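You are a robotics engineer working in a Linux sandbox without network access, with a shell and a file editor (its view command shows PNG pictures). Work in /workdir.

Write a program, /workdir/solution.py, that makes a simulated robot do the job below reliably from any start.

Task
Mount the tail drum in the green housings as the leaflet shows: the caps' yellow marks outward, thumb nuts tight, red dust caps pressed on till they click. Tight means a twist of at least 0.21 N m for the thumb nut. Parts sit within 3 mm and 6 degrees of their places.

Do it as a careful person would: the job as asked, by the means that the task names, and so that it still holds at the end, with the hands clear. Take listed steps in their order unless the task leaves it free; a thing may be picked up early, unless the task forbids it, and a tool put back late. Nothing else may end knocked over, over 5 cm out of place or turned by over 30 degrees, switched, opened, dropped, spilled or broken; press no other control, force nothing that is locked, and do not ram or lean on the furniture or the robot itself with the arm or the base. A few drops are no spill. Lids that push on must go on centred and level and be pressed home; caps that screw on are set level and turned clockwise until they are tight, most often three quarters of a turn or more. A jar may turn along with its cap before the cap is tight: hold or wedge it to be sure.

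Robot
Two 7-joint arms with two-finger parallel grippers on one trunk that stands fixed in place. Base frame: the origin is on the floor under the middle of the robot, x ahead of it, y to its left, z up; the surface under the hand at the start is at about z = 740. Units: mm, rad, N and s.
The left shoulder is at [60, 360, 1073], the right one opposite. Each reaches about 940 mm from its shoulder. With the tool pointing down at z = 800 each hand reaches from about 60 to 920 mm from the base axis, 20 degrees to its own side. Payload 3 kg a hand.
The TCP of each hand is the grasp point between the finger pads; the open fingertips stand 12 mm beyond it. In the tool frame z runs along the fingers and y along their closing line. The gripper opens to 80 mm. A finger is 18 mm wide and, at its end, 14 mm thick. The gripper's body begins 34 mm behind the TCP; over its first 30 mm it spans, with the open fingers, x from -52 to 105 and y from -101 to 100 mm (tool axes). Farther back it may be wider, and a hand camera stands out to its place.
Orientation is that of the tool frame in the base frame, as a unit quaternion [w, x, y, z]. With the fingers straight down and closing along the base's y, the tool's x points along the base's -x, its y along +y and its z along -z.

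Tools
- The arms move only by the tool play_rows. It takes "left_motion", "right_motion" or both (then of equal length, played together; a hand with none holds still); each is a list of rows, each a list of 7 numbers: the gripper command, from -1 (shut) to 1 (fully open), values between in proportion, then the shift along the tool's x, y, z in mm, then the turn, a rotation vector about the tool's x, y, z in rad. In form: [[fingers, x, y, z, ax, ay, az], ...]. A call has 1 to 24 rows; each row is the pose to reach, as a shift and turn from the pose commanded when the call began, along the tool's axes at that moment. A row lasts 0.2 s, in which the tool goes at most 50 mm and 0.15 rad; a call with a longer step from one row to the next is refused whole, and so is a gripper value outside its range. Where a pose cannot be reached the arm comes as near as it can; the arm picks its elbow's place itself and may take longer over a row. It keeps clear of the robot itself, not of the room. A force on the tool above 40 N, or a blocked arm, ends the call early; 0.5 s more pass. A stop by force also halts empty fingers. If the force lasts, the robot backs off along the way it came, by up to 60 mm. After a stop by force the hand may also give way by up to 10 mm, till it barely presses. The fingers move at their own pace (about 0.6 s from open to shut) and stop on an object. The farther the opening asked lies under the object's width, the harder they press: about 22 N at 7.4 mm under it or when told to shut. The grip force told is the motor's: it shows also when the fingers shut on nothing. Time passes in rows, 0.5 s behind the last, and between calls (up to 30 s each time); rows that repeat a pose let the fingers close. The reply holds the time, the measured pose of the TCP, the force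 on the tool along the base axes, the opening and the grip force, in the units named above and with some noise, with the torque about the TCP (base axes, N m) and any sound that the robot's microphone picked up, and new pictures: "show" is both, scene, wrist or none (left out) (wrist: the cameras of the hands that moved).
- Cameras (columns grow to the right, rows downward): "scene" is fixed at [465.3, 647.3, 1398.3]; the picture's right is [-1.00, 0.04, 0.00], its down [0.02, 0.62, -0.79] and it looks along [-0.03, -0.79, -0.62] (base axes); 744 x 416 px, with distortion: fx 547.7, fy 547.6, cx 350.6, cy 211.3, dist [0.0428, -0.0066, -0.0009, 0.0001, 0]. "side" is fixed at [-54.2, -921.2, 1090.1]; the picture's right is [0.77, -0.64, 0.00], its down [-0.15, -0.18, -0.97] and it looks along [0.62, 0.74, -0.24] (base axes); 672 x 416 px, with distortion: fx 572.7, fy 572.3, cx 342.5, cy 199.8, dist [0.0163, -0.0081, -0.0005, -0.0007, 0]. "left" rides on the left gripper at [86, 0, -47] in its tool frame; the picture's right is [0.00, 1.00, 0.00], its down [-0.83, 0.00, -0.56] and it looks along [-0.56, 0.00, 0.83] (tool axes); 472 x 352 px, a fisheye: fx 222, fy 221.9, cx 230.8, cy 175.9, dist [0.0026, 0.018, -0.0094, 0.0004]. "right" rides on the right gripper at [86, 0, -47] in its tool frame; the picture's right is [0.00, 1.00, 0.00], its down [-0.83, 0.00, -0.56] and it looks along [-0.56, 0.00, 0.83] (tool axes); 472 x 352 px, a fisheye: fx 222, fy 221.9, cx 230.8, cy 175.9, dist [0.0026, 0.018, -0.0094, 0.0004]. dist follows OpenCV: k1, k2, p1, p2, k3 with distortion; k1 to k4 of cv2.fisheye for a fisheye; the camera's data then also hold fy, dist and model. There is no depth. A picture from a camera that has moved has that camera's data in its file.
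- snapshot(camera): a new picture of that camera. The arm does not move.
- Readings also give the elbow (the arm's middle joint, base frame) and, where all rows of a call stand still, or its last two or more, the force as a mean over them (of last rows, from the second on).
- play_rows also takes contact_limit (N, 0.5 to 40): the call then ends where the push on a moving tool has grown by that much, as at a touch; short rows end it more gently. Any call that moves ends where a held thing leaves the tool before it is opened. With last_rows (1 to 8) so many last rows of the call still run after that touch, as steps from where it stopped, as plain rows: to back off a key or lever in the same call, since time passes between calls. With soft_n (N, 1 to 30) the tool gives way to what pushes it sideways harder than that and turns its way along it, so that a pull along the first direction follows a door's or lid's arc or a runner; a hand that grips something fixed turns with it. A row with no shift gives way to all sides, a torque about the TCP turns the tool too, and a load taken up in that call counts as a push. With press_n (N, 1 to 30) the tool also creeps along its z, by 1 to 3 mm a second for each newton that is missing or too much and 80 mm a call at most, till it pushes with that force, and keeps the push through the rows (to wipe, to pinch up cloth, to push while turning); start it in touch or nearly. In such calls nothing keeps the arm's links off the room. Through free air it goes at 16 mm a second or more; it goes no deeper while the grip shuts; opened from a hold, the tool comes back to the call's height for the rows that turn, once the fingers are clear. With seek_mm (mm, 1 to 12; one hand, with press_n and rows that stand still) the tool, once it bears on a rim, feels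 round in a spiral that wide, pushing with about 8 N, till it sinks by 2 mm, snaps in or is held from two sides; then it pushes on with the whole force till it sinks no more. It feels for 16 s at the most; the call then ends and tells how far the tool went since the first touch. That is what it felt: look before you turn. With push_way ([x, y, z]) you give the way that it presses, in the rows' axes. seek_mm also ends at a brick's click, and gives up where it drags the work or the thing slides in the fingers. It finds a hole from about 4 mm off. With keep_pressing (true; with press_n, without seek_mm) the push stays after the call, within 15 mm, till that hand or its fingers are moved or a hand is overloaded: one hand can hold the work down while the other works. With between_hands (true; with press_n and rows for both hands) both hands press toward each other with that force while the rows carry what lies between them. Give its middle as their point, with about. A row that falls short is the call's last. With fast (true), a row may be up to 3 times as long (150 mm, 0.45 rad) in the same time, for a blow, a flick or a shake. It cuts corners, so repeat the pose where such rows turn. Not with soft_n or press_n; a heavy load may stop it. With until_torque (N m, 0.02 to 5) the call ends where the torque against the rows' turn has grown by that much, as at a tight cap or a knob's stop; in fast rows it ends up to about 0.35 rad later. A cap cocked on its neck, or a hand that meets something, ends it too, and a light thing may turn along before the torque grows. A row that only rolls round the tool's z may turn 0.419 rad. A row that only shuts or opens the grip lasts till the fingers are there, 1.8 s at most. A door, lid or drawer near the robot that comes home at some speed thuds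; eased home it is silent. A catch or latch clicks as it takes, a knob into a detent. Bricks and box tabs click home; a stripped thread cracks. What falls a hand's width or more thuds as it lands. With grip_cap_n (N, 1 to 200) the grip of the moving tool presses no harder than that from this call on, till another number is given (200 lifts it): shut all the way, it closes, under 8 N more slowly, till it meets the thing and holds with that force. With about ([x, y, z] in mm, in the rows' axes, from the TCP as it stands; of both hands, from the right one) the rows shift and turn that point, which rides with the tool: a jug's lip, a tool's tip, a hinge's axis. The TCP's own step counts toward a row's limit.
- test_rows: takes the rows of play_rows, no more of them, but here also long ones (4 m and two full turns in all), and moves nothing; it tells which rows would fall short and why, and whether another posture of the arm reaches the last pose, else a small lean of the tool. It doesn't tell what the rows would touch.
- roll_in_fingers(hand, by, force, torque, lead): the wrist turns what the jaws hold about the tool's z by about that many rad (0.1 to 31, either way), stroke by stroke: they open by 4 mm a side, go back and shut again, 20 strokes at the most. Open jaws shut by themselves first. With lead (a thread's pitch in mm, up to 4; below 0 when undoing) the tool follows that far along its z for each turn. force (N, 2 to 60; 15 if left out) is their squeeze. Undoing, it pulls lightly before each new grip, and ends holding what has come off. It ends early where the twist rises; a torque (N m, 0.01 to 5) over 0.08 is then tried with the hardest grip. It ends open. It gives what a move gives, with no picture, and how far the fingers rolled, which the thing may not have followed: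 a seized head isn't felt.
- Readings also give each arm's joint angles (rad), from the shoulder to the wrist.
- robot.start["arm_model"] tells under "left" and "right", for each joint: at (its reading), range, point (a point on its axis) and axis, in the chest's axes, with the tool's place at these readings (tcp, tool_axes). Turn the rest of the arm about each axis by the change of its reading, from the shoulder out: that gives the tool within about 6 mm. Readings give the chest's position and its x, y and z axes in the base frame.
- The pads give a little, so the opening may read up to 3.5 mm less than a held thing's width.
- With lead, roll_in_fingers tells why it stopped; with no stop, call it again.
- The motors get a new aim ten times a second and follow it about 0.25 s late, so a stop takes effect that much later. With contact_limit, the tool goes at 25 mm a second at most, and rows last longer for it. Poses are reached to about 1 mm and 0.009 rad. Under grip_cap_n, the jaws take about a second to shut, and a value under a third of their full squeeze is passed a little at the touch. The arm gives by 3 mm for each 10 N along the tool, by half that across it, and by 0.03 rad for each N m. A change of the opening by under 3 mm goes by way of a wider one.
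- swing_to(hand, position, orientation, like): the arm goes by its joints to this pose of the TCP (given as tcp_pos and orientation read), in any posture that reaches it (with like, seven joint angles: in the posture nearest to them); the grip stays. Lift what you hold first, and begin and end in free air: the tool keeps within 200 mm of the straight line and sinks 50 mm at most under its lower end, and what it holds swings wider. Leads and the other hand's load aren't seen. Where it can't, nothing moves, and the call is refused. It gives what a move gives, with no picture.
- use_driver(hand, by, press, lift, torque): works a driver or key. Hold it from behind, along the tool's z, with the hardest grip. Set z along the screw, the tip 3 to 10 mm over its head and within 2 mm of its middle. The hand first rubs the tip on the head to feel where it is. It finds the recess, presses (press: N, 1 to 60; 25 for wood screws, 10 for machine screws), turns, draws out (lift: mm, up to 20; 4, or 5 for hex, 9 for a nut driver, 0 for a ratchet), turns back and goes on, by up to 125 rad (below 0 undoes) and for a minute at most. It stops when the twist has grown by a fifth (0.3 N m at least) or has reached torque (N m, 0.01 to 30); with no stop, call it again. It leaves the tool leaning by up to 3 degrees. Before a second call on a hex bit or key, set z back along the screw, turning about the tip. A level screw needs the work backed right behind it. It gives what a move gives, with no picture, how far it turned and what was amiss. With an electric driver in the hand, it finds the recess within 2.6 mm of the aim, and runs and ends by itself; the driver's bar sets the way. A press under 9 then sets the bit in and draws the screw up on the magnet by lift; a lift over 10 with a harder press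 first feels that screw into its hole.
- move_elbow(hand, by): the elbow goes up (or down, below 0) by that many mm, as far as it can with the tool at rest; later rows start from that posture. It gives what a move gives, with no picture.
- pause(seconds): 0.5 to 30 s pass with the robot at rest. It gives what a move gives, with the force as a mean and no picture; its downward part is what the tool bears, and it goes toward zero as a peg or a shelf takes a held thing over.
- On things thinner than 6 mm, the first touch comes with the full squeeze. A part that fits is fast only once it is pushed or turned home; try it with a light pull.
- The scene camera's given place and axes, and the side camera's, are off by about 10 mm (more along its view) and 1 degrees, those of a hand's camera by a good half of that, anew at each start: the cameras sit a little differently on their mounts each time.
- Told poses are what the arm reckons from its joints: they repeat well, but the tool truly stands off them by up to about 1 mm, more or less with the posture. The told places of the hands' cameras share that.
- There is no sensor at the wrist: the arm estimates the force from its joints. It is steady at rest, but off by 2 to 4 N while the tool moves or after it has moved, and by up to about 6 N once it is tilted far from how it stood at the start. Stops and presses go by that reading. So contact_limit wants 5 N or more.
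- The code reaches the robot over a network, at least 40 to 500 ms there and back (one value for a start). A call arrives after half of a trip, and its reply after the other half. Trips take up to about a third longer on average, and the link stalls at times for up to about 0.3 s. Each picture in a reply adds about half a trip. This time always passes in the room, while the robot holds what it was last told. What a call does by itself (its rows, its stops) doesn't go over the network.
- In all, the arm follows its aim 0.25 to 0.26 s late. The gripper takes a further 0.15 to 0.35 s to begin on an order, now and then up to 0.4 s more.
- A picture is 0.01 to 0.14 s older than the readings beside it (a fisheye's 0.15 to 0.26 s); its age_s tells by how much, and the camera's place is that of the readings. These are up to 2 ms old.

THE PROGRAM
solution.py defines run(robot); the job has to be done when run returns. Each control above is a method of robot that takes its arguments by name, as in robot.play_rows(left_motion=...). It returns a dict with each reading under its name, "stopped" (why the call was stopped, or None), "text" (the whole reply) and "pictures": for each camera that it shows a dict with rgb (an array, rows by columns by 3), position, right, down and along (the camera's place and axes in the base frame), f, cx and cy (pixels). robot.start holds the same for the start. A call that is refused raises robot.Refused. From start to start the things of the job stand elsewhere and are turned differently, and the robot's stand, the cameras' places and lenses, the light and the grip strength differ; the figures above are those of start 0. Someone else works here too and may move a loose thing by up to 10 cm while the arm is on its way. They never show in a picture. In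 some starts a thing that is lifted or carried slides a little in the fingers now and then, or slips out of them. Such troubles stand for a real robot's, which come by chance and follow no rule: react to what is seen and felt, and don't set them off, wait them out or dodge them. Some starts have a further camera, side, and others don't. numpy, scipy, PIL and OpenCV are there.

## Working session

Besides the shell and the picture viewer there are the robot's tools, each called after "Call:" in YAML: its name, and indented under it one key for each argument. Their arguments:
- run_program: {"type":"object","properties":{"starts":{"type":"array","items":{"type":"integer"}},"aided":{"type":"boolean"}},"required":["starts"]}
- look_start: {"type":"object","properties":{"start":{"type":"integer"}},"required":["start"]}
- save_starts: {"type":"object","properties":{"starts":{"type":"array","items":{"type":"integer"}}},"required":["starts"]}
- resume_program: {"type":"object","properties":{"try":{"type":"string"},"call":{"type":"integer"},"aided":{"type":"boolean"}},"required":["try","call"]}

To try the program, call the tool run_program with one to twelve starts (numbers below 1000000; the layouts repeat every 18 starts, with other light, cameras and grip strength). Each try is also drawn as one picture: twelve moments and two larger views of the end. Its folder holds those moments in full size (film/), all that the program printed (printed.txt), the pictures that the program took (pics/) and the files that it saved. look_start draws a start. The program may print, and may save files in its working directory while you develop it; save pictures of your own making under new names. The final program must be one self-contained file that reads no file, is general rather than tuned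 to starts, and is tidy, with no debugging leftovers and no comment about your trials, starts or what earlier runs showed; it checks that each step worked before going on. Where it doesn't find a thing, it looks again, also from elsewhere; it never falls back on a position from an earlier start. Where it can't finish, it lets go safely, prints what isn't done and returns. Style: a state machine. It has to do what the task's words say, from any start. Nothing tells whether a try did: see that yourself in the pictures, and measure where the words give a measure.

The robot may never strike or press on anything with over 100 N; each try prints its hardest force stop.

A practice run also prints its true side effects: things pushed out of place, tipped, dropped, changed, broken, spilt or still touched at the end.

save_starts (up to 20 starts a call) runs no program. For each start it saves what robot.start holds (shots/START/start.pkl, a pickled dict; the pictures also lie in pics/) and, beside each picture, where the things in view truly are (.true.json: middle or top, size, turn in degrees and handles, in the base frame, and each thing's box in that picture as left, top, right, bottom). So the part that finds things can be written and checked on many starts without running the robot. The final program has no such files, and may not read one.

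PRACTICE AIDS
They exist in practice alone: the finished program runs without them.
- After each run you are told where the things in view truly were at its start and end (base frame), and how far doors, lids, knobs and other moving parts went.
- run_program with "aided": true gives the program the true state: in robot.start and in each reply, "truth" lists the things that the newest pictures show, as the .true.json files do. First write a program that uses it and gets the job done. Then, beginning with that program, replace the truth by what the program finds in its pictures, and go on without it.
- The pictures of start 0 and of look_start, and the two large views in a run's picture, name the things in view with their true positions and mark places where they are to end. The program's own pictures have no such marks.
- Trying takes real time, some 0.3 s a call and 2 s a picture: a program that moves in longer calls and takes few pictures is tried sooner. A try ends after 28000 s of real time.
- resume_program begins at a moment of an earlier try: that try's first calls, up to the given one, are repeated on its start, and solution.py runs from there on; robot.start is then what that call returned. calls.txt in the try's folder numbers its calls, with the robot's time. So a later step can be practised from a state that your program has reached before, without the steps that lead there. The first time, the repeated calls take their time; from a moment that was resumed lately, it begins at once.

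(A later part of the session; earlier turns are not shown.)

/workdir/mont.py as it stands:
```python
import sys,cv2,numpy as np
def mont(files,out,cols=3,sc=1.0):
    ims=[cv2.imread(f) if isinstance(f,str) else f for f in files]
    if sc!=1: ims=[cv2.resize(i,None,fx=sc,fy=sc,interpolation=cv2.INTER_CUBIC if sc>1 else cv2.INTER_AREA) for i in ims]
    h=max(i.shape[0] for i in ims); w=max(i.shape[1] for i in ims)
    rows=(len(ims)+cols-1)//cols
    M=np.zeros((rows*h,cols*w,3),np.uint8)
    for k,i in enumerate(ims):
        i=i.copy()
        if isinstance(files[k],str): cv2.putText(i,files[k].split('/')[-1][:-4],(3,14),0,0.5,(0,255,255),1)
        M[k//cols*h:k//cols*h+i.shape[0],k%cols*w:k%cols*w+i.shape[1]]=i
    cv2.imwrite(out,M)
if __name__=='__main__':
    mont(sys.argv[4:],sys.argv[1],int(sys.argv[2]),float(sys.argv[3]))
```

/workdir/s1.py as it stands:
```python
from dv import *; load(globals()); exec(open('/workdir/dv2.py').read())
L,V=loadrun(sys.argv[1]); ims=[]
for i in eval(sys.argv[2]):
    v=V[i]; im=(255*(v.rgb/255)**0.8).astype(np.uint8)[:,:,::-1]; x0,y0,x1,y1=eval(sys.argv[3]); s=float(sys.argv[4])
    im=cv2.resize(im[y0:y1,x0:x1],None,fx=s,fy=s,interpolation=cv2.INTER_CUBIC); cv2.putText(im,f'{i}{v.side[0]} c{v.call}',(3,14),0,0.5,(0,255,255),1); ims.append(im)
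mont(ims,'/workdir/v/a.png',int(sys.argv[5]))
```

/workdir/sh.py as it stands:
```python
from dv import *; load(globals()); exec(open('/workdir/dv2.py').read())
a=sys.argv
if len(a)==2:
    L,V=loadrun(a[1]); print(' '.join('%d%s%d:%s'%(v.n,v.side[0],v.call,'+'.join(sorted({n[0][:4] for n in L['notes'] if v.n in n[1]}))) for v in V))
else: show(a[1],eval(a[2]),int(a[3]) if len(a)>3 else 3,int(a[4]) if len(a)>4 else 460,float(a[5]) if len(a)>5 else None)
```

View /workdir/start0/pics/000_scene.png

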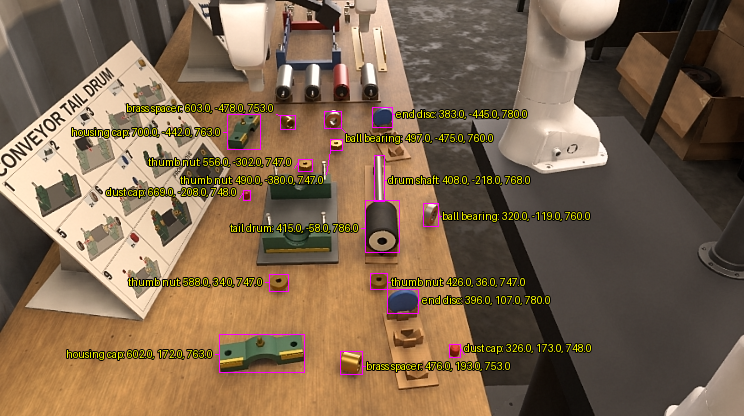

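```bash
cd /workdir; grep -n -A22 "STATE NUTS" runs/017_start2/printed.txt | head -60 | cut -c1-420; echo; grep -n "pick" runs/017_start4/printed.txt | sed -n 8,22p | cut -c1-200
```

```text
98:STATE NUTS t468 call 208
99-pick left nut cost 0.0 True [ 383.28 -283.22  747.32] moved [ 0.39 -1.17  0.01] merit 0.78 w 27.1 [ 1.02  0.   10.16] t481
100-   hold v97 nut  [ 1.02  0.   10.16] firm [0.2  0.24 0.09] free [ 0.59  0.24 -0.17] ax [-0.14  0.   -0.  ] 0.79
101-   base v97 [609.6   69.77 784.39] -0.08 0.74 1
102-   hold v98 nut  [ 1.02  0.   10.16] firm [0.14 0.23 0.04] free [ 0.5   0.27 -0.2 ] ax [-0.03 -0.01 -0.  ] 0.79
103-   base v98 [609.84  69.22 784.54] -0.09 0.70 2
104-   [217 t490] play_rows stopped in row 3 (left hand): TOUCH []
105-   [218 t493] play_rows stopped in row 2 (left hand): it sank and bears again, or is held from two sides ['the left tool went since the first touch: [-0.1, 1.0, -7.2]']
106-   lowered nut 7.6
107-   base v99 [609.92  69.56 784.41] 0.00 0.63 1
108-   find v99 left near nut [0.07 1.33 7.86] 0.84
109-   find v99 left near nut [0.06 1.2  7.76] 0.84
110-   find v99 left near nut None 0.39
111-   [222 t566] roll_in_fingers  ['fingers rolled: 18.5', 'strokes: 7']
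112-   find v100 left near nut None 0.18
113-   find v100 left near nut [-0.12  0.16  4.02] 0.68
114-   find v100 left near nut None 0.21
115-   [225 t632] roll_in_fingers  ['fingers rolled: 15.708', 'strokes: 6']
116-   find v101 left near nut None 0.19
117-   find v101 left near nut [-0.11 -0.37  1.48] 0.73
118-   find v101 left near nut [-0.14 -0.27  1.41] 0.73
119-   [228 t672] roll_in_fingers the twist at the wrist rose to the torque asked for ['fingers rolled: 4.433', 'strokes: 4']
120-   find v102 left near nut None 0.32
--
124:STATE NUTS t690 call 231
125-   [235 t702] play_rows stopped in row 9 (left hand): TOUCH []
126-pick left nut cost 0.7 False [712.51 -11.24 747.53] moved [ 0.34 -0.15  0.04] merit 0.48 w 37.4 None t704
127-   [239 t710] play_rows stopped in row 10 (left hand): TOUCH []
128-pick left nut cost 0.6 False [712.57 -11.12 747.53] moved [0.06 0.12 0.  ] merit 0.46 w 37.4 None t711
129-   [243 t717] play_rows stopped in row 10 (left hand): TOUCH []
130-pick left nut cost 0.6 False [712.84 -11.72 747.57] moved [ 0.26 -0.6   0.04] merit 0.47 w 37.4 None t719
131-   [247 t725] play_rows stopped in row 9 (left hand): TOUCH []
132-pick left nut cost 0.6 False [712.42 -11.18 747.58] moved [-0.41  0.54  0.01] merit 0.51 w 37.4 None t726
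133-   [251 t732] play_rows stopped in row 9 (left hand): TOUCH []
134-pick left nut cost 0.6 False [713.41 -11.46 747.64] moved [ 0.98 -0.28  0.06] merit 0.50 w 37.4 None t733
135-   [255 t739] play_rows stopped in row 10 (left hand): TOUCH []
136-pick left nut cost 0.6 False [712.6  -11.5  747.69] moved [-0.8  -0.04  0.04] merit 0.52 w 37.4 None t741
137-   [259 t747] play_rows stopped in row 9 (left hand): TOUCH []
138-pick left nut cost 0.6 False [712.55 -11.33 747.7 ] moved [-0.05  0.17  0.02] merit 0.49 w 37.4 None t748
139-   [263 t754] play_rows stopped in row 8 (left hand): TOUCH []
140-pick left nut cost 0.6 False [712.18 -11.58 747.63] moved [-0.37 -0.24 -0.08] merit 0.47 w 37.4 None t756
141-TROUBLE While fitting and tightening the thumb nuts: no nut could be taken. t756 call 264 views 119
142-   truth drum(610,70,783|-90,2) shaft(610,71,783|90,157) spacer(610,19,783|-90,173) bearing(610,142,784|90,170) disc(610,154,784|-90,1) cap(610,-5,807|-90,0) spacer(610,121,783|90,169) bearing(610,-1,784|-90,170) disc(610,-13,784|-90,8) cap(609,147,807|90,0) cap(581,214,748|-158,0) nut(716,156,747|6,0) nut(713,-12,747|-70,0) cap(655,-197,748|109,0) nut(566,-263,747|-34,0) nut(564,146,813|-113,0)
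143-STATE RECOVER t756 call 264
144-stock [608.77  70.69 784.06] nut(565,-262,747)0.68 nut(711,-10,747)0.57 nut(714,156,747)0.54 dust cap(653,-195,747)0.64 dust cap(580,215,748)0.55
145:STATE NUTS t768 call 269
146-   [273 t779] play_rows stopped in row 11 (left hand): TOUCH []
147-pick left nut cost 0.4 False [712.18 -11.53 747.45] moved [ 0.93 -0.93  0.02] merit 0.44 w 37.4 None t781
148-   [277 t787] play_rows stopped in row 9 (left hand): TOUCH []
149-pick left nut cost 0.4 False [712.84 -11.22 747.51] moved [0.65 0.31 0.07] merit 0.47 w 37.4 None t788
150-   [281 t794] play_rows stopped in row 9 (left hand): TOUCH []
151-pick left nut cost 0.4 False [712.49 -11.68 747.51] moved [-0.35 -0.46 -0.01] merit 0.48 w 37.4 None t796
152-   [285 t802] play_rows stopped in row 10 (left hand): TOUCH []
153-pick left nut cost 0.4 False [712.9  -11.42 747.55] moved [0.42 0.26 0.05] merit 0.50 w 37.4 None t803
154-   [289 t810] play_rows stopped in row 9 (left hand): TOUCH []
155-pick left nut cost 0.4 False [712.69 -11.46 747.55] moved [-0.21 -0.04 -0.01] merit 0.53 w 37.4 None t811
156-   [293 t817] play_rows stopped in row 9 (left hand): TOUCH []
157-pick left nut cost 0.4 False [712.31 -11.16 747.59] moved [-0.38  0.3   0.05] merit 0.50 w 37.4 None t818
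158-   [297 t824] play_rows stopped in row 9 (left hand): TOUCH []
159-pick left nut cost 0.4 False [712.29 -11.21 747.59] moved [-0.02 -0.04 -0.  ] merit 0.50 w 37.4 None t826

56:pick left disc cost 0.2 True [359.6  155.26 779.88] moved [0.34 0.02 0.02] merit 0.62 w 7.4 [ 0.21  0.   26.04] t373
71:pick right disc cost 0.5 True [ 427.73 -319.87  779.59] moved [-0.35  0.04 -0.05] merit 0.57 w 7.5 [ 1.64  0.   26.19] t425
81:pick left cap cost 0.6 True [625.19 189.94 739.49] moved [ 1.08  0.31 -0.62] merit 0.65 w 32.0 [-0.84 -0.   27.54] t459
91:pick right cap cost 0.1 True [ 584.48 -391.85  739.55] moved [ 0.1   0.36 -0.36] merit 0.61 w 32.0 [-0.96 -0.   27.83] t494
101:pick left nut cost 0.0 True [ 336.97 -245.65  747.2 ] moved [2.13 0.26 0.02] merit 0.80 w 26.9 [ 0.28 -0.   10.94] t526
130:pick left nut cost 0.0 True [686.19 288.48 747.53] moved [ 0.69  1.39 -0.05] merit 0.66 w 27.4 [ 0.34  0.   11.62] t792
171:pick right nut cost 0.1 True [332.83  95.66 747.46] moved [-0.14 -0.59 -0.18] merit 0.71 w 27.4 [ 0.41 -0.   10.83] t1141
234:pick right nut cost 0.2 False [ 660.42 -102.59  747.31] moved [ 0.1  -0.49 -0.03] merit 0.44 w 37.1 None t1604
236:pick right nut cost 0.2 False [ 660.43 -102.36  747.34] moved [0.02 0.22 0.03] merit 0.46 w 37.1 None t1613
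238:pick right nut cost 0.2 False [ 660.47 -102.77  747.36] moved [ 0.04 -0.41  0.02] merit 0.48 w 37.1 None t1621
240:pick right nut cost 0.2 False [ 660.37 -102.4   747.44] moved [-0.1   0.37  0.09] merit 0.51 w 37.1 None t1630
242:pick right nut cost 0.2 False [ 660.75 -102.35  747.47] moved [0.37 0.05 0.03] merit 0.48 w 37.1 None t1638
244:pick right nut cost 0.2 False [ 660.28 -102.61  747.45] moved [-0.46 -0.26 -0.02] merit 0.48 w 37.1 None t1647
246:pick right nut cost 0.2 False [ 660.34 -102.62  747.51] moved [ 0.06 -0.    0.06] merit 0.50 w 37.1 None t1656
248:pick right nut cost 0.2 False [ 660.69 -102.67  747.55] moved [ 0.35 -0.06  0.04] merit 0.50 w 37.1 None t1664
```

```bash
cd /workdir; cat dv.py dv2.py; ls runs/017_start2 | head -20; ls shots
```

```text
# dev helpers
import pickle,sys,time,glob
def load(g,upto='z'):
    for f in sorted(glob.glob('/workdir/src/*.py')):
        if f.split('/')[-1][0]<=upto: exec(compile(open(f).read(),f,'exec'),g)
    g['np'].set_printoptions(precision=2,suppress=True,linewidth=170)
from mont import mont
def R_of(q): return Rotation.from_quat([q[1],q[2],q[3],q[0]]).as_matrix()
def overlay(view,items,zoom=None,size=420,gam=0.8):
    """items: (shape,pose); zoom: (centre3d, half mm)"""
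    im=(255*(view.rgb/255)**gam).astype(np.uint8)[:,:,::-1]
    if zoom is not None:
        c=view.project(zoom[0]); h=zoom[1]*222/norm(np.array(zoom[0])-view.pose.p); s=size/(2*h); o=c-h; W=H=size
    else: s=size/352; o=np.zeros(2); W,H=int(472*s),size
    im=cv2.warpAffine(im,np.array([[s,0,-o[0]*s],[0,s,-o[1]*s]]),(W,H),flags=cv2.INTER_CUBIC)
    for k,(sh,po) in enumerate(items):
        P,_=shown_edges(sh,po,view)
        for q in (view.project(P)-o)*s: cv2.circle(im,(int(q[0]*8),int(q[1]*8)),7,[(255,255,0),(255,0,255),(0,255,0),(0,0,255)][k%4],-1,cv2.LINE_AA,3)
    return im
def views0():
    sys.path.insert(0,'/workdir')
    V,_=pickle.load(open('/workdir/v/views0.pkl','rb')); out=[]
    for v in V:
        w=View(v.pic); w.pose=Pose(v.p,v.R); out.append(w)
    return out
def shapefit(make,p0,guess,views,spread,axes=np.eye(3),step=0.2,rounds=4):
    """fit shape parameters together with the pose (dev)"""
    p=np.array(p0,float); pose=guess
    for r in range(rounds):
        pose=fit(make(*p),pose if r else guess,views,spread,axes).pose
        sh=make(*p); J=[];O=[];T=[]
        from scipy.spatial import cKDTree
        for v in views:
            P,Tn=shown_edges(sh,pose,v)
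            if len(P)<8: continue
            n,o,s=seek_edges(v,P,Tn,2.5); px=v.project(P); cols=[]
            for k in range(len(p)):
                q=p.copy(); q[k]+=0.02; P2,_=shown_edges(make(*q),pose,v)
                d,i=cKDTree(P2).query(P); cols.append(np.where(d<0.1,((v.project(P2[i])-px)*n).sum(1)/0.02,0))
            pull=np.stack([((v.project(P+0.1*e)-px)*n).sum(1) for e in np.eye(3)],1)*10
            J.append(np.hstack([np.array(cols).T,pull@axes,np.cross(P-pose.p,pull)@axes*DEG])); O.append(o); T.append(np.tanh(s/.06)**2)
        J=np.vstack(J);O=np.concatenate(O);T=np.concatenate(T); x=np.zeros(J.shape[1])
        pr=np.diag(np.concatenate([np.full(len(p),.3),10/np.array(spread,float)**2]))
        for _ in range(5):
            w=T/(1+((O-J@x)/.8)**2)**2; x=np.linalg.solve(J.T*w@J+pr,J.T*w@O)
        p+=x[:len(p)]
    f=fit(make(*p),pose,views,spread,axes)
    return p,f
def loadrun(d):
    d=d if '/' in d else glob.glob('/workdir/runs/'+d)[-1]
    L=pickle.load(open(d+'/log.pkl','rb')); V=[]
    for n,l in enumerate(L['views']):
        v=View.__new__(View); v.rgb=cv2.imdecode(l['jpg'],1).astype(np.float32); v.n=n; v.side=l['side']; v.call=l['call']; v.width=l['width']
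        v.told,v.pose,v.tool=Pose(*l['told']),Pose(*l['pose']),Pose(*l['tool']); v.focal,v.centre,v.dist=l['focal'],l['centre'],l['dist']
        v.screens=[(hand_shape(l['width']),v.tool)]; V.append(v)
    return L,V
def shape_of(n): return BASE if n=='base' else SHAPES.get(n)
def show(d,idx,cols=3,size=460,zoom=None):
    L,V=loadrun(d); ims=[]
    for i in idx:
        i%=len(V)
        N=[n for n in L['notes'] if i in n[1] and shape_of(n[0])]
        last={}
        for n in N: last[n[0],tuple((n[3][0]/15).round())]=n
        items=[(shape_of(n[0]),Pose(*n[3])) for n in last.values()]
        im=overlay(V[i],items,(items[-1][1].p,zoom) if zoom and items else None,size)
        cv2.putText(im,f'{i} {V[i].side[0]} c{V[i].call} '+' '.join('%s %.2f'%(n[0],n[4]) for n in last.values()),(3,14),0,0.45,(0,255,255),1); ims.append(im)
    mont(ims,'/workdir/v/a.png',cols)
KIND={'tail drum':'drum','drum shaft':'shaft','brass spacer':'spacer','ball bearing':'bearing','end disc':'disc','housing cap':'cap','thumb nut':'nut','dust cap':'dust cap'}
def truth_pose(t):
    k=KIND[t['name']]; c=np.array(t['centre'],float)
    if k=='cap': return Pose(c-[0,0,23],turn(EZ*(t['yaw']-90)*DEG))
    if k in('nut','dust cap') or (k=='bearing' and c[2]<756): return Pose(c)
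    return Pose.along(c,level(t['yaw']*DEG))
def dataset(i,tags=('high',)):
    d=glob.glob(f'/workdir/runs/00[56]_start{i}')[0]; cal=pickle.load(open('/workdir/v/cal.pkl','rb')); V=[]
    for l in pickle.load(open(d+'/log.pkl','rb')):
        if l['tag'] in tags:
            h=l['cam']; v=View(l['pic']); x=cal[d[9:],h]; v.pose=v.told@Pose(x[:3],turn(x[3:]/100)); v.side=h
            v.tool=Pose(l['last'][h+'_tcp_pos'],R_of(l['last'][h+'_orientation'])); v.screens=[(hand_shape(80),v.tool)]; V.append(v)
    return V,[(KIND[t['name']],truth_pose(t)) for t in pickle.load(open('/workdir/v/truth.pkl','rb'))[i]]
calls.txt
ck_107.pkl
ck_125.pkl
ck_137.pkl
ck_14.pkl
ck_156.pkl
ck_177.pkl
ck_191.pkl
ck_208.pkl
ck_22.pkl
ck_231.pkl
ck_264.pkl
ck_269.pkl
ck_302.pkl
ck_307.pkl
ck_340.pkl
ck_345.pkl
ck_378.pkl
ck_38.pkl
ck_383.pkl
0
1
10
11
12
13
14
15
16
17
2
3
4
5
6
7
8
9
```

```bash
cd /workdir; python sh.py 017_start2 "[103,104,106]" 3 400; cp v/a.png v/b.png; python sh.py 017_start4 | tr ' ' '\n' | sed -n 138,150p | tr '\n' ' '; sed -n 171,236p runs/017_start4/printed.txt | grep -v "None 0\." | cut -c1-200
```

```text
137r328:nut 138r331:nut 139r334:nut 140r336:nut 141r338:nut 142r340:nut 143r342:nut 144r344:nut 145r346:nut 146r348:nut 147r350:nut 148r352:nut 149r354:nut pick right nut cost 0.1 True [332.83  95.66 747.46] moved [-0.14 -0.59 -0.18] merit 0.71 w 27.4 [ 0.41 -0.   10.83] t1141
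   hold v117 nut  [ 0.41 -0.   10.83] firm [-0.23 -0.23  0.14] free [-1.09 -0.27  0.75] ax [-0.21  0.    0.  ] 0.64
   base v117 [557.62 -29.86 784.08] 0.61 0.73 1
   hold v118 nut  [ 0.41 -0.   10.83] firm [-0.15 -0.17 -0.08] free [ 0.06 -0.15 -0.22] ax [-0.3   0.01  0.  ] 0.60
   base v118 [557.56 -30.06 784.24] 0.60 0.68 2
   [291 t1153] play_rows stopped in row 4 (right hand): TOUCH []
   lowered nut 8.2
   base v119 [557.73 -30.39 784.54] 0.47 0.60 1
   find v119 right near nut [-0.04 -0.77  7.78] 0.66
   find v119 right near nut [-0.01 -0.61  7.65] 0.66
   [295 t1225] roll_in_fingers  ['fingers rolled: 19.199', 'strokes: 7']
   find v120 right near nut [-0.16 -0.01  4.17] 0.70
   [298 t1293] roll_in_fingers  ['fingers rolled: 15.708', 'strokes: 6']
   find v121 right near nut [-0.07  0.13  0.98] 0.69
   find v121 right near nut [-0.15 -0.02  0.86] 0.75
   [301 t1345] roll_in_fingers it turns too hard, or the strokes slip, at about 0.26 N m ['fingers rolled: 6.423', 'strokes: 5']
   find v122 right near nut [-0.11 -0.49 -0.12] 0.69
   [304 t1369] roll_in_fingers  ['fingers rolled: 3.997', 'strokes: 3']
   find v123 right near nut [-0.13 -1.05 -0.46] 0.69
   [307 t1394] roll_in_fingers  ['fingers rolled: 3.997', 'strokes: 3']
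   find v124 right near nut [ 0.05 -0.6  -0.08] 0.59
   find v124 right near nut [-0.44 -0.59 -0.14] 0.60
   [310 t1427] roll_in_fingers  ['fingers rolled: 3.997', 'strokes: 4']
   find v125 right near nut [-0.63 -0.12  0.23] 0.78
   find v125 right near nut [-0.79 -0.11  0.2 ] 0.78
   [313 t1461] roll_in_fingers  ['fingers rolled: 5.079', 'strokes: 3']
   find v126 right near nut [-1.25 -0.45 -0.24] 0.68
   [316 t1496] roll_in_fingers  ['fingers rolled: 3.997', 'strokes: 4']
   find v127 right near nut [-1.51 -0.43 -0.04] 0.69
TROUBLE While fitting and tightening the thumb nuts: the right near nut does not come tight. t1498 call 318 views 128
   truth drum(558,-31,783|-90,6) shaft(558,-29,783|90,163) spacer(558,20,783|-90,170) bearing(558,42,784|90,81) disc(558,54,783|-90,5) cap(558,46,807|90,0) spacer(558,-82,783|-90,170) bearing(558,-102
STATE RECOVER t1498 call 318
stock [556.77 -30.76 784.02] nut(660,-102,747)0.46 dust cap(737,-310,747)0.62 dust cap(462,-108,747)0.55
STATE NUTS t1510 call 323
   base v136 [557.26 -30.52 784.36] 0.24 0.61 1
   find v136 right near nut [ 0.12 -0.91  0.22] 0.71
   find v136 right near nut [ 0.14 -0.74  0.05] 0.71
   [327 t1543] roll_in_fingers  ['fingers rolled: 4.677', 'strokes: 3']
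   find v137 right near nut [-0.43 -0.77 -0.19] 0.58
   [330 t1582] roll_in_fingers the twist at the wrist rose to the torque asked for ['fingers rolled: 3.159', 'strokes: 5']
   find v138 right near nut [-0.83 -0.44  0.3 ] 0.71
   [332 t1592] roll_in_fingers  ['fingers rolled: 2.007', 'strokes: 2']
STATE NUTS t1594 call 333
   [336 t1602] play_rows stopped in row 11 (right hand): TOUCH []
pick right nut cost 0.2 False [ 660.42 -102.59  747.31] moved [ 0.1  -0.49 -0.03] merit 0.44 w 37.1 None t1604
   [340 t1611] play_rows stopped in row 10 (right hand): TOUCH []
pick right nut cost 0.2 False [ 660.43 -102.36  747.34] moved [0.02 0.22 0.03] merit 0.46 w 37.1 None t1613
```

View /workdir/v/b.png

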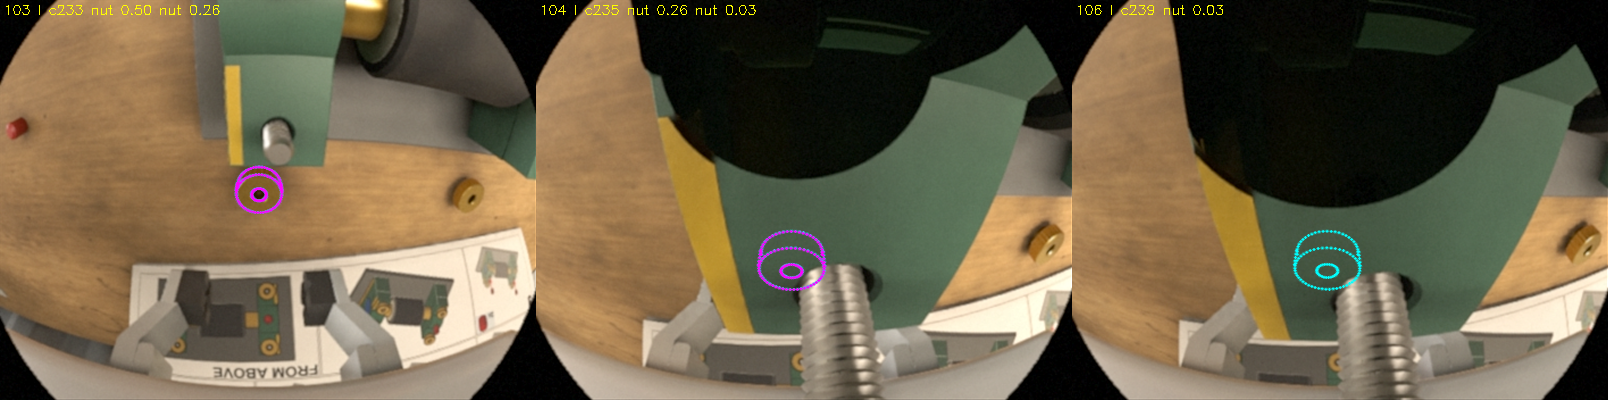

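```bash
cd /workdir; python sh.py 019_start0; python sh.py 020_start0; python sh.py 017_start0 | cut -c1-900; cat exp4.py | head -50
```

```text
0l0:drum 1r86:drum+shaf+spac 2r88:drum+shaf+spac 3r89:drum+shaf+spac 4r91:drum+shaf+spac 5r92:drum+shaf+spac 6r94:drum+shaf+spac 7r95:drum+shaf+spac 8r97:drum+shaf+spac 9r98:drum+shaf+spac 10r100:drum+shaf+spac 11r101:drum+shaf+spac 12r103:drum+shaf+spac 13r104:drum+shaf+spac 14r106:drum+shaf+spac 15r107:drum+shaf+spac 16r109:drum+shaf+spac 17r111:drum+shaf+spac 18r113:drum+shaf+spac 19r114:drum+shaf+spac 20r116:drum+shaf+spac 21r117:drum+shaf+spac 22r119:drum+shaf+spac 23r120:drum+shaf+spac 24r122:drum+shaf+spac
0l0:drum 1r86:bear+drum+shaf 2r87:bear+drum+shaf 3l104:drum+spac 4l107:drum+spac 5l110:drum+spac 6l113:drum+spac 7l116:drum+spac 8l119:drum+spac 9l122:drum+spac 10l125:drum+spac 11l128:drum+spac 12l131:drum+spac 13l134:drum+spac 14l137:drum+spac 15l140:drum+spac
0l1:base 1r1:base 2l2: 3r2: 4l3: 5r3: 6l4: 7r4: 8l5: 9r5: 10l6: 11r6: 12l7: 13r7: 14l8: 15r8: 16l9: 17r9: 18l11: 19r11:base 20l12:base 21r12:base 22l13:base 23r13:base 24l14:base 25r14: 26l16:drum 27l18:drum 28l22:drum 29r24:shaf 30r26:shaf 31l31:drum 32r32:drum+shaf 33r33:drum+shaf 34l39:drum 35l44:drum 36r46:spac 37r48:spac 38l53:drum 39r54:drum+shaf+spac 40r55:drum+shaf+spac 41l60:drum 42l64:drum 43r67:spac 44r69:spac 45l74:drum 46r75:drum+shaf+spac 47r76:drum+shaf+spac 48l81:drum 49l85:drum 50r88:bear 51r90:bear 52l95:drum 53r96:bear+drum+shaf 54r97:bear+drum+shaf 55l102:drum 56l106:drum 57l111:drum 58r113:bear 59r115:bear 60l120:drum 61r121:bear+drum+shaf 62r122:bear+drum+shaf 63l127:drum 64l134:base+drum 65l135:base+drum 66l139:base+drum 67l140:base 68l145:base+bear 69l150:base+bear 70l155:base+bear 71l157: 72r157:base 73l158:base 74r158:base 75l159:base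 76r159:base 77l160:base 78r
def main(robot):
    H,J,state=restore('/workdir/runs/017_start0/ck_85.pkl'); S=J.stack
    L,R=H.arms; R.held=Part('bearing',Pose.along([-0.33,0,-0.3],EX),0.55); R.held_width=R.width; R.grip=-1
    op=Link.play
    def play(self,paths,look=False,**o):
        r=op(self,paths,look,**o)
        if R in paths:
            g=paths[R][-1]; T={t['name'][-5:]:t['centre'] for t in self.reply.get('truth',[]) if t['centre'][2]>900}
            print('  n%d'%len(paths[R]),o,'goal',g.p,'err',R.pose.p-g.p,rotvec_of(R.pose.R@g.R.T)/DEG,'elb',R.reading('elbow')[2],'F',L.reading('ft_force'),T.get('shaft'),T.get('aring'))
        return r
    Link.play=play
    axis,held=S.aim(FAR,78.4); ready=R.pose
    P=lambda at,dy=0,dz=0:S.feeding_pose(held,axis,at).shifted([0,dy,dz])
    print('free air')
    for opts in ({'contact_limit':10},{}):
        R.move(P(112),step=8); R.move(P(92),step=5,**opts); R.play([R.pose]*2)
    R.move(P(90.4)); R.move(P(79.4),step=2,contact_limit=7); R.move(P(94.4),step=8); R.move(P(88),step=5,contact_limit=10); R.move(P(88))
    R.move(P(79.4),step=2,contact_limit=7)
    for dy,dz in ((0,0),(0,-1),(0,-2),(0,0),(0,1),(0,2),(0,0),(-1,0),(-2,0),(0,0),(1,0),(2,0),(0,0)):
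        R.move(P(79.4,dy,dz)); r=H.link.call('pause',seconds=1); v=L.look()
        d=fit(SHAPES['drum'],v.tool@L.held.pose,[v],[.4,.6,.4,1,1,1]).pose; s=fit(SHAPES['spacer'],d@Pose(np.sign(d.axis[0])*-50.6*EZ),[v],[1,1,1,.1,.1,.1]).pose
        print('     ',dy,dz,'holder F',r['left_mean force'],'feeder F',r['right_mean force'],'ax',d.axis*np.sign(d.axis[0])/DEG,'spacer',s.p)
```

```bash
cd /workdir; python s1.py 017_start0 "[34,35,42,49,55,56,57,63,61]" "(0,0,472,352)" 1.1 3
```

```text
(no output)
```

View /workdir/v/a.png

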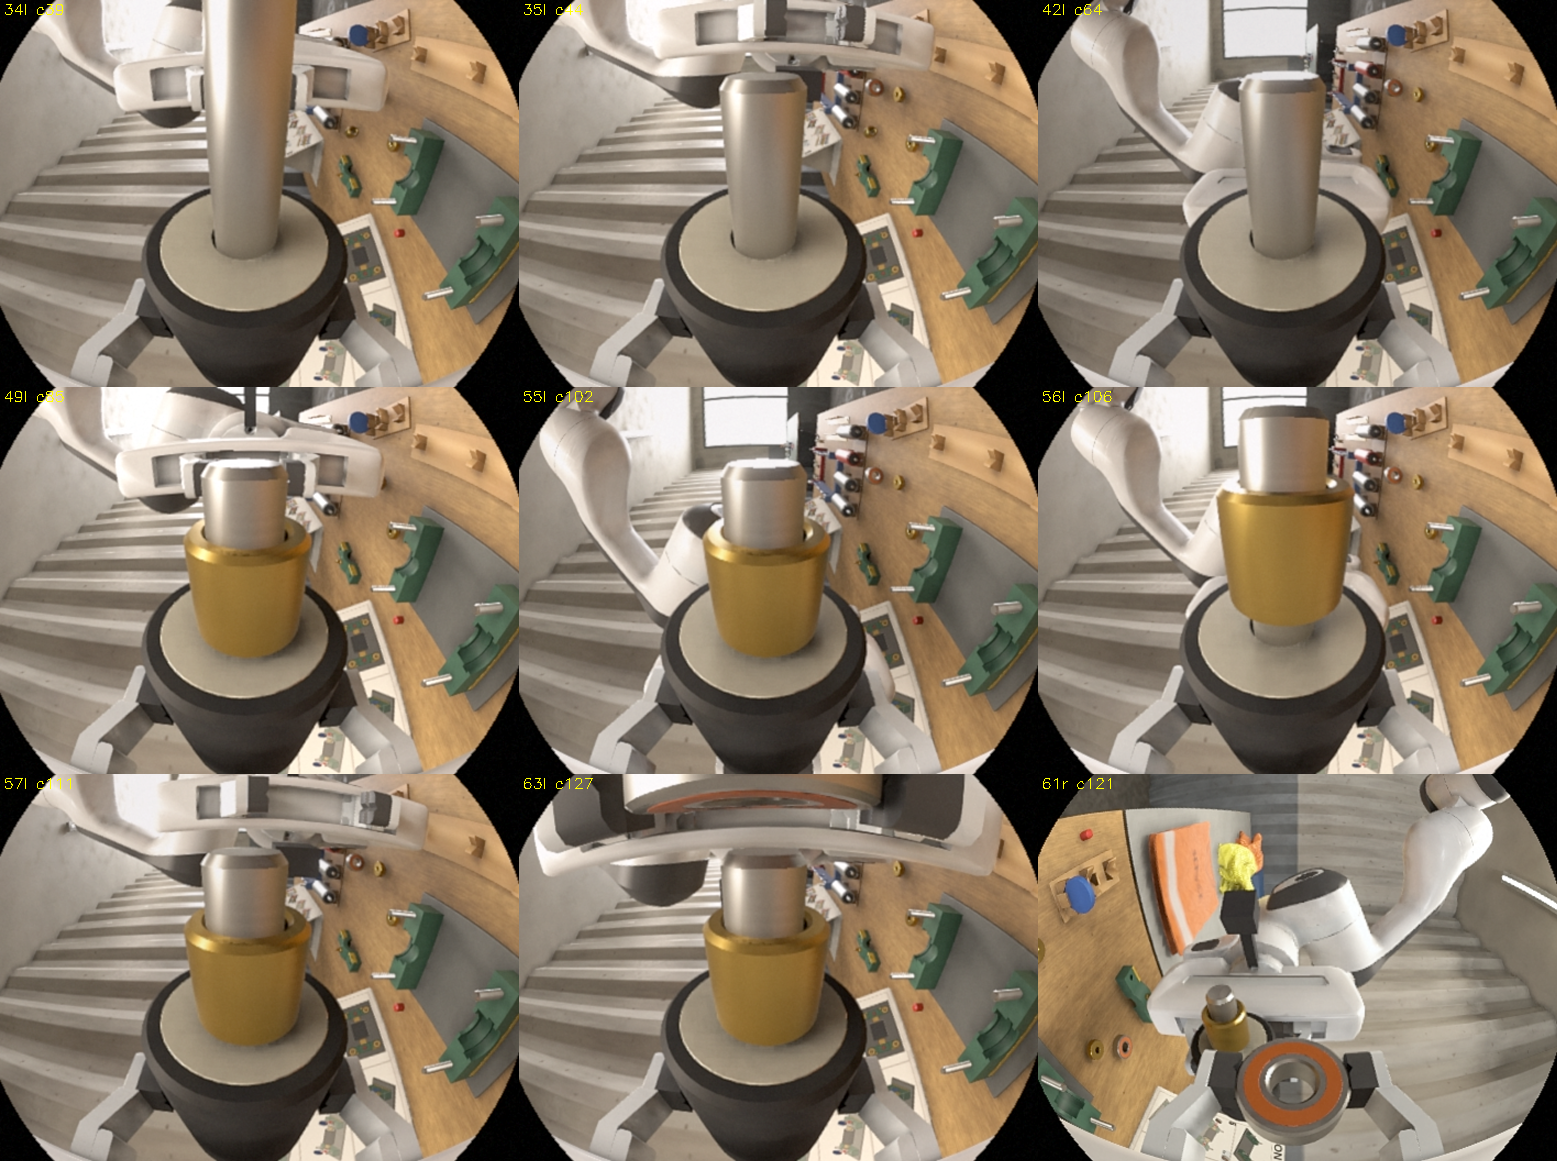

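```bash
cd /workdir; grep -v "^ *$" runs/020_start0/printed.txt | cut -c1-190 | head -24; echo ------; sed -n 1,14p runs/017_start5/printed.txt | cut -c1-700; sed -n 15,24p runs/017_start5/calls.txt | cut -c1-200
```

```text
  n4 {} goal [ 589.9   -59.55 1023.92] err [-0.06  1.48  1.12] [-0.08  0.17  0.03] elb 1344.1 F [-2.6, 3.0, -6.6] [511.0, -7.0, 984.0] [590.0, -60.0, 1023.0]
  n3 {} goal [589.9  -59.55 947.92] err [0.05 0.37 0.02] [-0.1   0.16  0.03] elb 1309.0 F [-1.6, 2.8, -7.2] [511.0, -7.0, 984.0] [590.0, -61.0, 946.0]
   hold v1 bearing  [-0.33  0.   -0.3 ] firm [-0.19  0.35  0.07] free [-0.51  0.41  0.24] ax [-0.   -0.   -0.03] 0.55
   hold v2 bearing  [-0.33  0.   -0.3 ] firm [-0.24  0.29  0.14] free [-0.58  0.32  0.32] ax [-0.   -0.01 -0.07] 0.52
  n7 {} goal [601.08  -4.89 984.74] err [-0.58 -1.51 -1.04] [ 0.16 -0.16  0.19] elb 1315.1 F [-2.4, 2.9, -5.8] [511.0, -6.0, 984.0] [601.0, -6.0, 983.0]
  n1 {} goal [601.08  -4.89 984.74] err [-0.18 -0.31  0.26] [ 0.16 -0.16  0.19] elb 1315.3 F [-2.6, 2.3, -5.6] [511.0, -7.0, 984.0] [601.0, -5.0, 984.0]
   aim mismatch [1.01 1.21 1.24]
free air
  n3 {} goal [622.68  -4.99 984.68] err [-0.08 -0.21  0.02] [-0.   -0.16 -0.3 ] elb 1305.0 F [-2.3, 2.7, -6.1] [511.0, -7.0, 984.0] [623.0, -5.0, 984.0]
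  n4 {'contact_limit': 10} goal [602.68  -4.9  984.74] err [0.72 0.4  0.06] [0.   0.33 0.19] elb 1314.1 F [-2.0, 2.7, -5.8] [511.0, -7.0, 984.0] [604.0, -5.0, 984.0]
  n2 {} goal [603.4  -4.5 984.8] err [ 0.1 -0.1 -0.3] [0. 0. 0.] elb 1313.1 F [-2.0, 2.6, -6.2] [511.0, -7.0, 984.0] [604.0, -5.0, 983.0]
  n3 {} goal [622.68  -4.99 984.68] err [-0.88 -0.11  0.22] [-0.16 -0.16 -0.3 ] elb 1306.2 F [-1.9, 3.1, -5.4] [511.0, -7.0, 984.0] [622.0, -5.0, 984.0]
  n4 {} goal [602.68  -4.9  984.74] err [ 0.32 -0.6   0.06] [-0.   -0.16  0.03] elb 1314.1 F [-1.5, 2.9, -5.4] [511.0, -7.0, 984.0] [603.0, -5.0, 984.0]
  n2 {} goal [603.   -5.5 984.8] err [ 0.1 -0.1 -0.2] [ 0.   -0.    0.16] elb 1314.1 F [-2.4, 2.9, -5.2] [511.0, -7.0, 984.0] [603.0, -6.0, 984.0]
  n1 {} goal [601.08  -4.89 984.74] err [ 0.12  0.39 -0.24] [0.   0.33 0.03] elb 1314.0 F [-1.8, 2.3, -5.5] [511.0, -7.0, 984.0] [601.0, -4.0, 983.0]
  n6 {'contact_limit': 7} goal [590.08  -4.84 984.77] err [ 0.72 -0.26  0.73] [-0.   -0.16  0.03] elb 1319.8 F [-4.2, 3.3, -7.5] [506.0, -7.0, 984.0] [591.0, -5.0, 984.0]
  n2 {} goal [605.08  -4.91 984.73] err [-1.28  0.51 -0.83] [-0.   -0.08 -0.22] elb 1313.0 F [-2.6, 2.7, -8.0] [507.0, -7.0, 985.0] [604.0, -4.0, 983.0]
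  n2 {'contact_limit': 10} goal [598.68  -4.88 984.75] err [ 0.02 -0.32  0.35] [-0.   -0.08  0.11] elb 1316.0 F [-3.6, 4.1, -6.9] [507.0, -7.0, 985.0] [599.0, -5.0, 984.0]
  n1 {} goal [598.68  -4.88 984.75] err [ 0.12 -0.32  0.25] [-0.16 -0.08  0.11] elb 1316.0 F [-3.9, 3.9, -7.1] [507.0, -7.0, 985.0] [599.0, -5.0, 984.0]
  n5 {'contact_limit': 7} goal [590.08  -4.84 984.77] err [1.22 0.24 0.33] [ 0.    0.17 -0.14] elb 1320.3 F [-5.1, 2.8, -7.4] [506.0, -7.0, 985.0] [591.0, -5.0, 984.0]
  n1 {} goal [590.08  -4.84 984.77] err [-0.48  0.44  0.13] [ 0.    0.17 -0.14] elb 1320.3 F [-4.7, 3.6, -8.0] [505.0, -7.0, 984.0] [590.0, -5.0, 984.0]
      0 0 holder F [-4.59, 2.54, -8.25] feeder F [2.78, 0.96, -1.32] ax [57.29 -0.32 -0.54] spacer [459.7   -6.03 986.15]
  n1 {} goal [590.08  -4.84 983.77] err [-0.58  0.44 -0.47] [-0.   -0.16  0.35] elb 1319.1 F [-2.6, 2.8, -7.7] [505.0, -7.0, 985.0] [590.0, -4.0, 982.0]
      0 -1 holder F [-1.58, 3.45, -7.39] feeder F [-0.37, 1.19, -1.6] ax [57.29  0.16 -0.92] spacer [459.74  -5.71 986.1 ]
------
STATE SURVEY t0 call 0
calib [array([ 4.49, -5.62, -6.85]), array([ 1.79, -1.21, -7.22])]
stock [559.78  18.75 783.96] drum(531,254,768)0.73 shaft(369,-45,767)0.52 spacer(416,200,752)0.60 spacer(686,-184,753)0.53 bearing(455,110,759)0.45 bearing(354,-387,759)0.41 disc(409,244,779)0.69 disc(418,-297,779)0.60 cap(526,-196,739)0.56 cap(642,216,739)0.36 nut(346,376,747)0.61 nut(671,6,747)0.60 nut(611,-255,747)0.60 nut(689,-113,747)0.59 dust cap(482,221,748)0.66 dust cap(623,-178,747)0.64
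STATE DRUM t38 call 14
pick left spacer cost 3.4 True [416.59 200.11 752.93] moved [ 0.54 -0.25 -0.04] merit 0.59 w 25.0 [-0.52 -0.    3.23] t60
   [21 t63] play_rows  ['left hand out of reach, approached as far as the arm can: row 15 (row 15: the arm would meet the other arm; short by 37.0 mm and 0.07 rad)']
TROUBLE While taking up the drum: the left hand did not get to where it was sent. t63 call 21 views 29
   truth drum(531,256,768|-23,0) shaft(369,-44,768|-94,0) spacer(342,-285,907|-175,1) bearing(456,111,760|-12,0) disc(410,245,780|-90,0) cap(640,218,763|170,0) spacer(687,-182,753|75,0) bearing(354,-386,760|-54,0) disc(419,-295,780|-96,0) cap(526,-195,763|159,0) cap(483,222,748|-114,0) nut(347,377,747|-33,0) nut(672,7,747|-60,0) cap(623,-177,748|131,0) nut(612,-254,747|-85,0) nut(690,-112,747|178,0)
STATE RECOVER t63 call 21
   [22 t65] play_rows  ['right hand out of reach, approached as far as the arm can: row 1 (row 1: the arm would meet the other arm; short by 17.0 mm and 0.017 rad)']
   [23 t67] play_rows  ['left hand out of reach, approached as far as the arm can: row 2 (row 2: the arm would meet the other arm; short by 13.0 mm and 0.052 rad)']
   [24 t68] play_rows stopped in row 2 (right hand): the force on the tool passed its limit at 40 N (the readings are from after the stop) []
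TROUBLE While looking round again: a move was stopped in row 2 (right hand): the force on the tool passed its limit at 40 N (the readings are from after the stop); the commanded pose is now the measured one. t68 call 24 views 33
   truth drum(531,256,768|-23,0) shaft(369,-44,768|-94,0) spacer(380,-196,914|-150,2) bearing(456,111,760|-12,0) disc(410,245,780|-90,0) cap(640,218,763|170,0) spacer(687,-182,753|75,0) bearing(354,-386,760|-54,0) disc(419,-295,780|-96,0) cap(526,-195,763|159,0) cap(483,222,748|-114,0) nut(347,377,747|-33,0) nut(672,7,747|-60,0) cap(623,-177,748|131,0) nut(612,-254,747|-85,0) nut(690,-112,747|178,0)
15 48.5 s play_rows
16 52.9 s play_rows
17 53.9 s play_rows
18 56.7 s play_rows
19 58.1 s play_rows
20 59.5 s play_rows
21 63.4 s play_rows
22 64.7 s play_rows
23 67.0 s play_rows
24 68.0 s play_rows
```

```bash
cd /workdir; grep -n -B12 -A12 "t262 call 121" runs/017_start1/printed.txt | cut -c1-600; sed -n 116,122p runs/017_start1/calls.txt | cut -c1-200
```

```text
32-   rings {('spacer', 1): 51.4, ('spacer', -1): -51.2}
33-STATE RINGS t217 call 98
34-pick right bearing cost 0.5 True [ 713.83 -344.41  759.91] moved [-0.41 -0.49 -0.07] merit 0.57 w 39.1 [ 0.23 -0.   -1.08] t233
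35-   hold v59 bearing  [ 0.23 -0.   -1.08] firm [0.01 0.21 0.17] free [-0.21  0.23  0.31] ax [-0.  -0.   0.2] 0.54
36-   hold v60 bearing  [ 0.23 -0.   -1.08] firm [ 0.13 -0.14  0.28] free [ 0.06 -0.12  0.36] ax [-0.    0.01  0.09] 0.52
37-   aim mismatch [-1.62 -0.7   0.96]
38-   shaft -1.7
39-   shaft -1.7
40-   rings {('spacer', 1): 51.4, ('spacer', -1): -51.2, ('bearing', 1): 71.6}
41-STATE RINGS t254 call 118
42-   [120 t262] play_rows  ['right hand out of reach, approached as far as the arm can: row 15 (row 15: the arm is stretched; short by 10.0 mm and 0.087 rad)']
43-   [121 t262] play_rows  ['right hand out of reach, approached as far as the arm can: row 1 (row 1: the arm is stretched; short by 12.0 mm and 0.087 rad)']
44:TROUBLE While putting on the spacers and bearings: the right hand did not get to where it was sent. t262 call 121 views 64
45-   truth drum(597,529,984|180,91) shaft(596,529,983|180,116) spacer(546,530,983|180,80) bearing(473,292,760|-3,0) disc(535,189,780|-95,0) cap(782,156,763|-109,0) spacer(648,529,983|0,89) bearing(669,529,983|0,88) disc(559,-285,780|-98,0) cap(695,-239,763|120,0) cap(695,297,748|168,0) nut(735,279,747|10,0) nut(674,349,747|-84,0) cap(516,-410,748|-166,0) nut(828,-405,747|-97,0) nut(774,-347,747|-57,0)
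46:STATE RECOVER t262 call 121
47-stock [707.51 -30.59 784.09] disc(557,-286,779)0.65 disc(535,188,779)0.64 cap(693,-240,740)0.58 cap(782,155,740)0.51 nut(673,348,747)0.72 nut(735,278,747)0.56 nut(826,-404,747)0.55 nut(772,-347,747)0.55 dust cap(695,295,748)0.64 dust cap(515,-411,747)0.62 bearing(915,85,760)0.18
48-STATE RINGS t272 call 125
49-TROUBLE While putting on the spacers and bearings: no bearing could be taken. t272 call 125 views 68
50-   truth drum(597,529,984|180,91) shaft(596,529,984|180,115) spacer(546,530,983|180,80) bearing(473,292,760|-3,0) disc(535,189,780|-95,0) cap(782,156,763|-109,0) spacer(648,529,983|0,88) bearing(669,529,983|0,88) disc(559,-285,780|-98,0) cap(695,-239,763|120,0) cap(695,297,748|168,0) nut(735,279,747|10,0) nut(674,349,747|-84,0) cap(516,-410,748|-166,0) nut(828,-405,747|-97,0) nut(774,-347,747|-57,0)
51-STATE RECOVER t272 call 125
52-stock [707.79 -30.88 784.11] disc(557,-286,779)0.65 disc(535,188,779)0.64 cap(693,-240,740)0.58 cap(782,155,740)0.51 nut(673,348,747)0.72 nut(735,278,747)0.56 nut(826,-404,747)0.55 nut(772,-347,747)0.55 dust cap(695,295,748)0.64 dust cap(515,-411,747)0.62 bearing(469,310,760)0.89
53-STATE RINGS t284 call 129
54-AGAIN bearing [469.28 310.37 760.03] -> (array([471.23, 290.71, 759.96]), array([-0.97,  0.24,  0.  ]), 0.23)
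55-pick right bearing cost 1.6 False [471.23 290.71 759.96] moved [  1.95 -19.65  -0.07] merit 0.23 w 49.4 None t300
56-pick right bearing cost 0.8 True [471.41 290.97 759.92] moved [ 0.18  0.25 -0.04] merit 0.36 w 39.5 [ 1.58 -0.   -0.58] t312
57-   hold v78 bearing  [ 1.58 -0.   -0.58] firm [0.16 0.08 0.14] free [0.17 0.1  0.16] ax [ 0.   -0.    0.22] 0.59
58-   hold v79 bearing  [ 1.58 -0.   -0.58] firm [0.07 0.23 0.21] free [0.   0.24 0.26] ax [ 0.  -0.   0.3] 0.58
116 252.3 s play_rows
117 253.7 s play_rows
118 253.8 s snapshot
119 258.1 s play_rows
120 261.7 s play_rows
121 262.4 s play_rows
122 267.0 s play_rows
```

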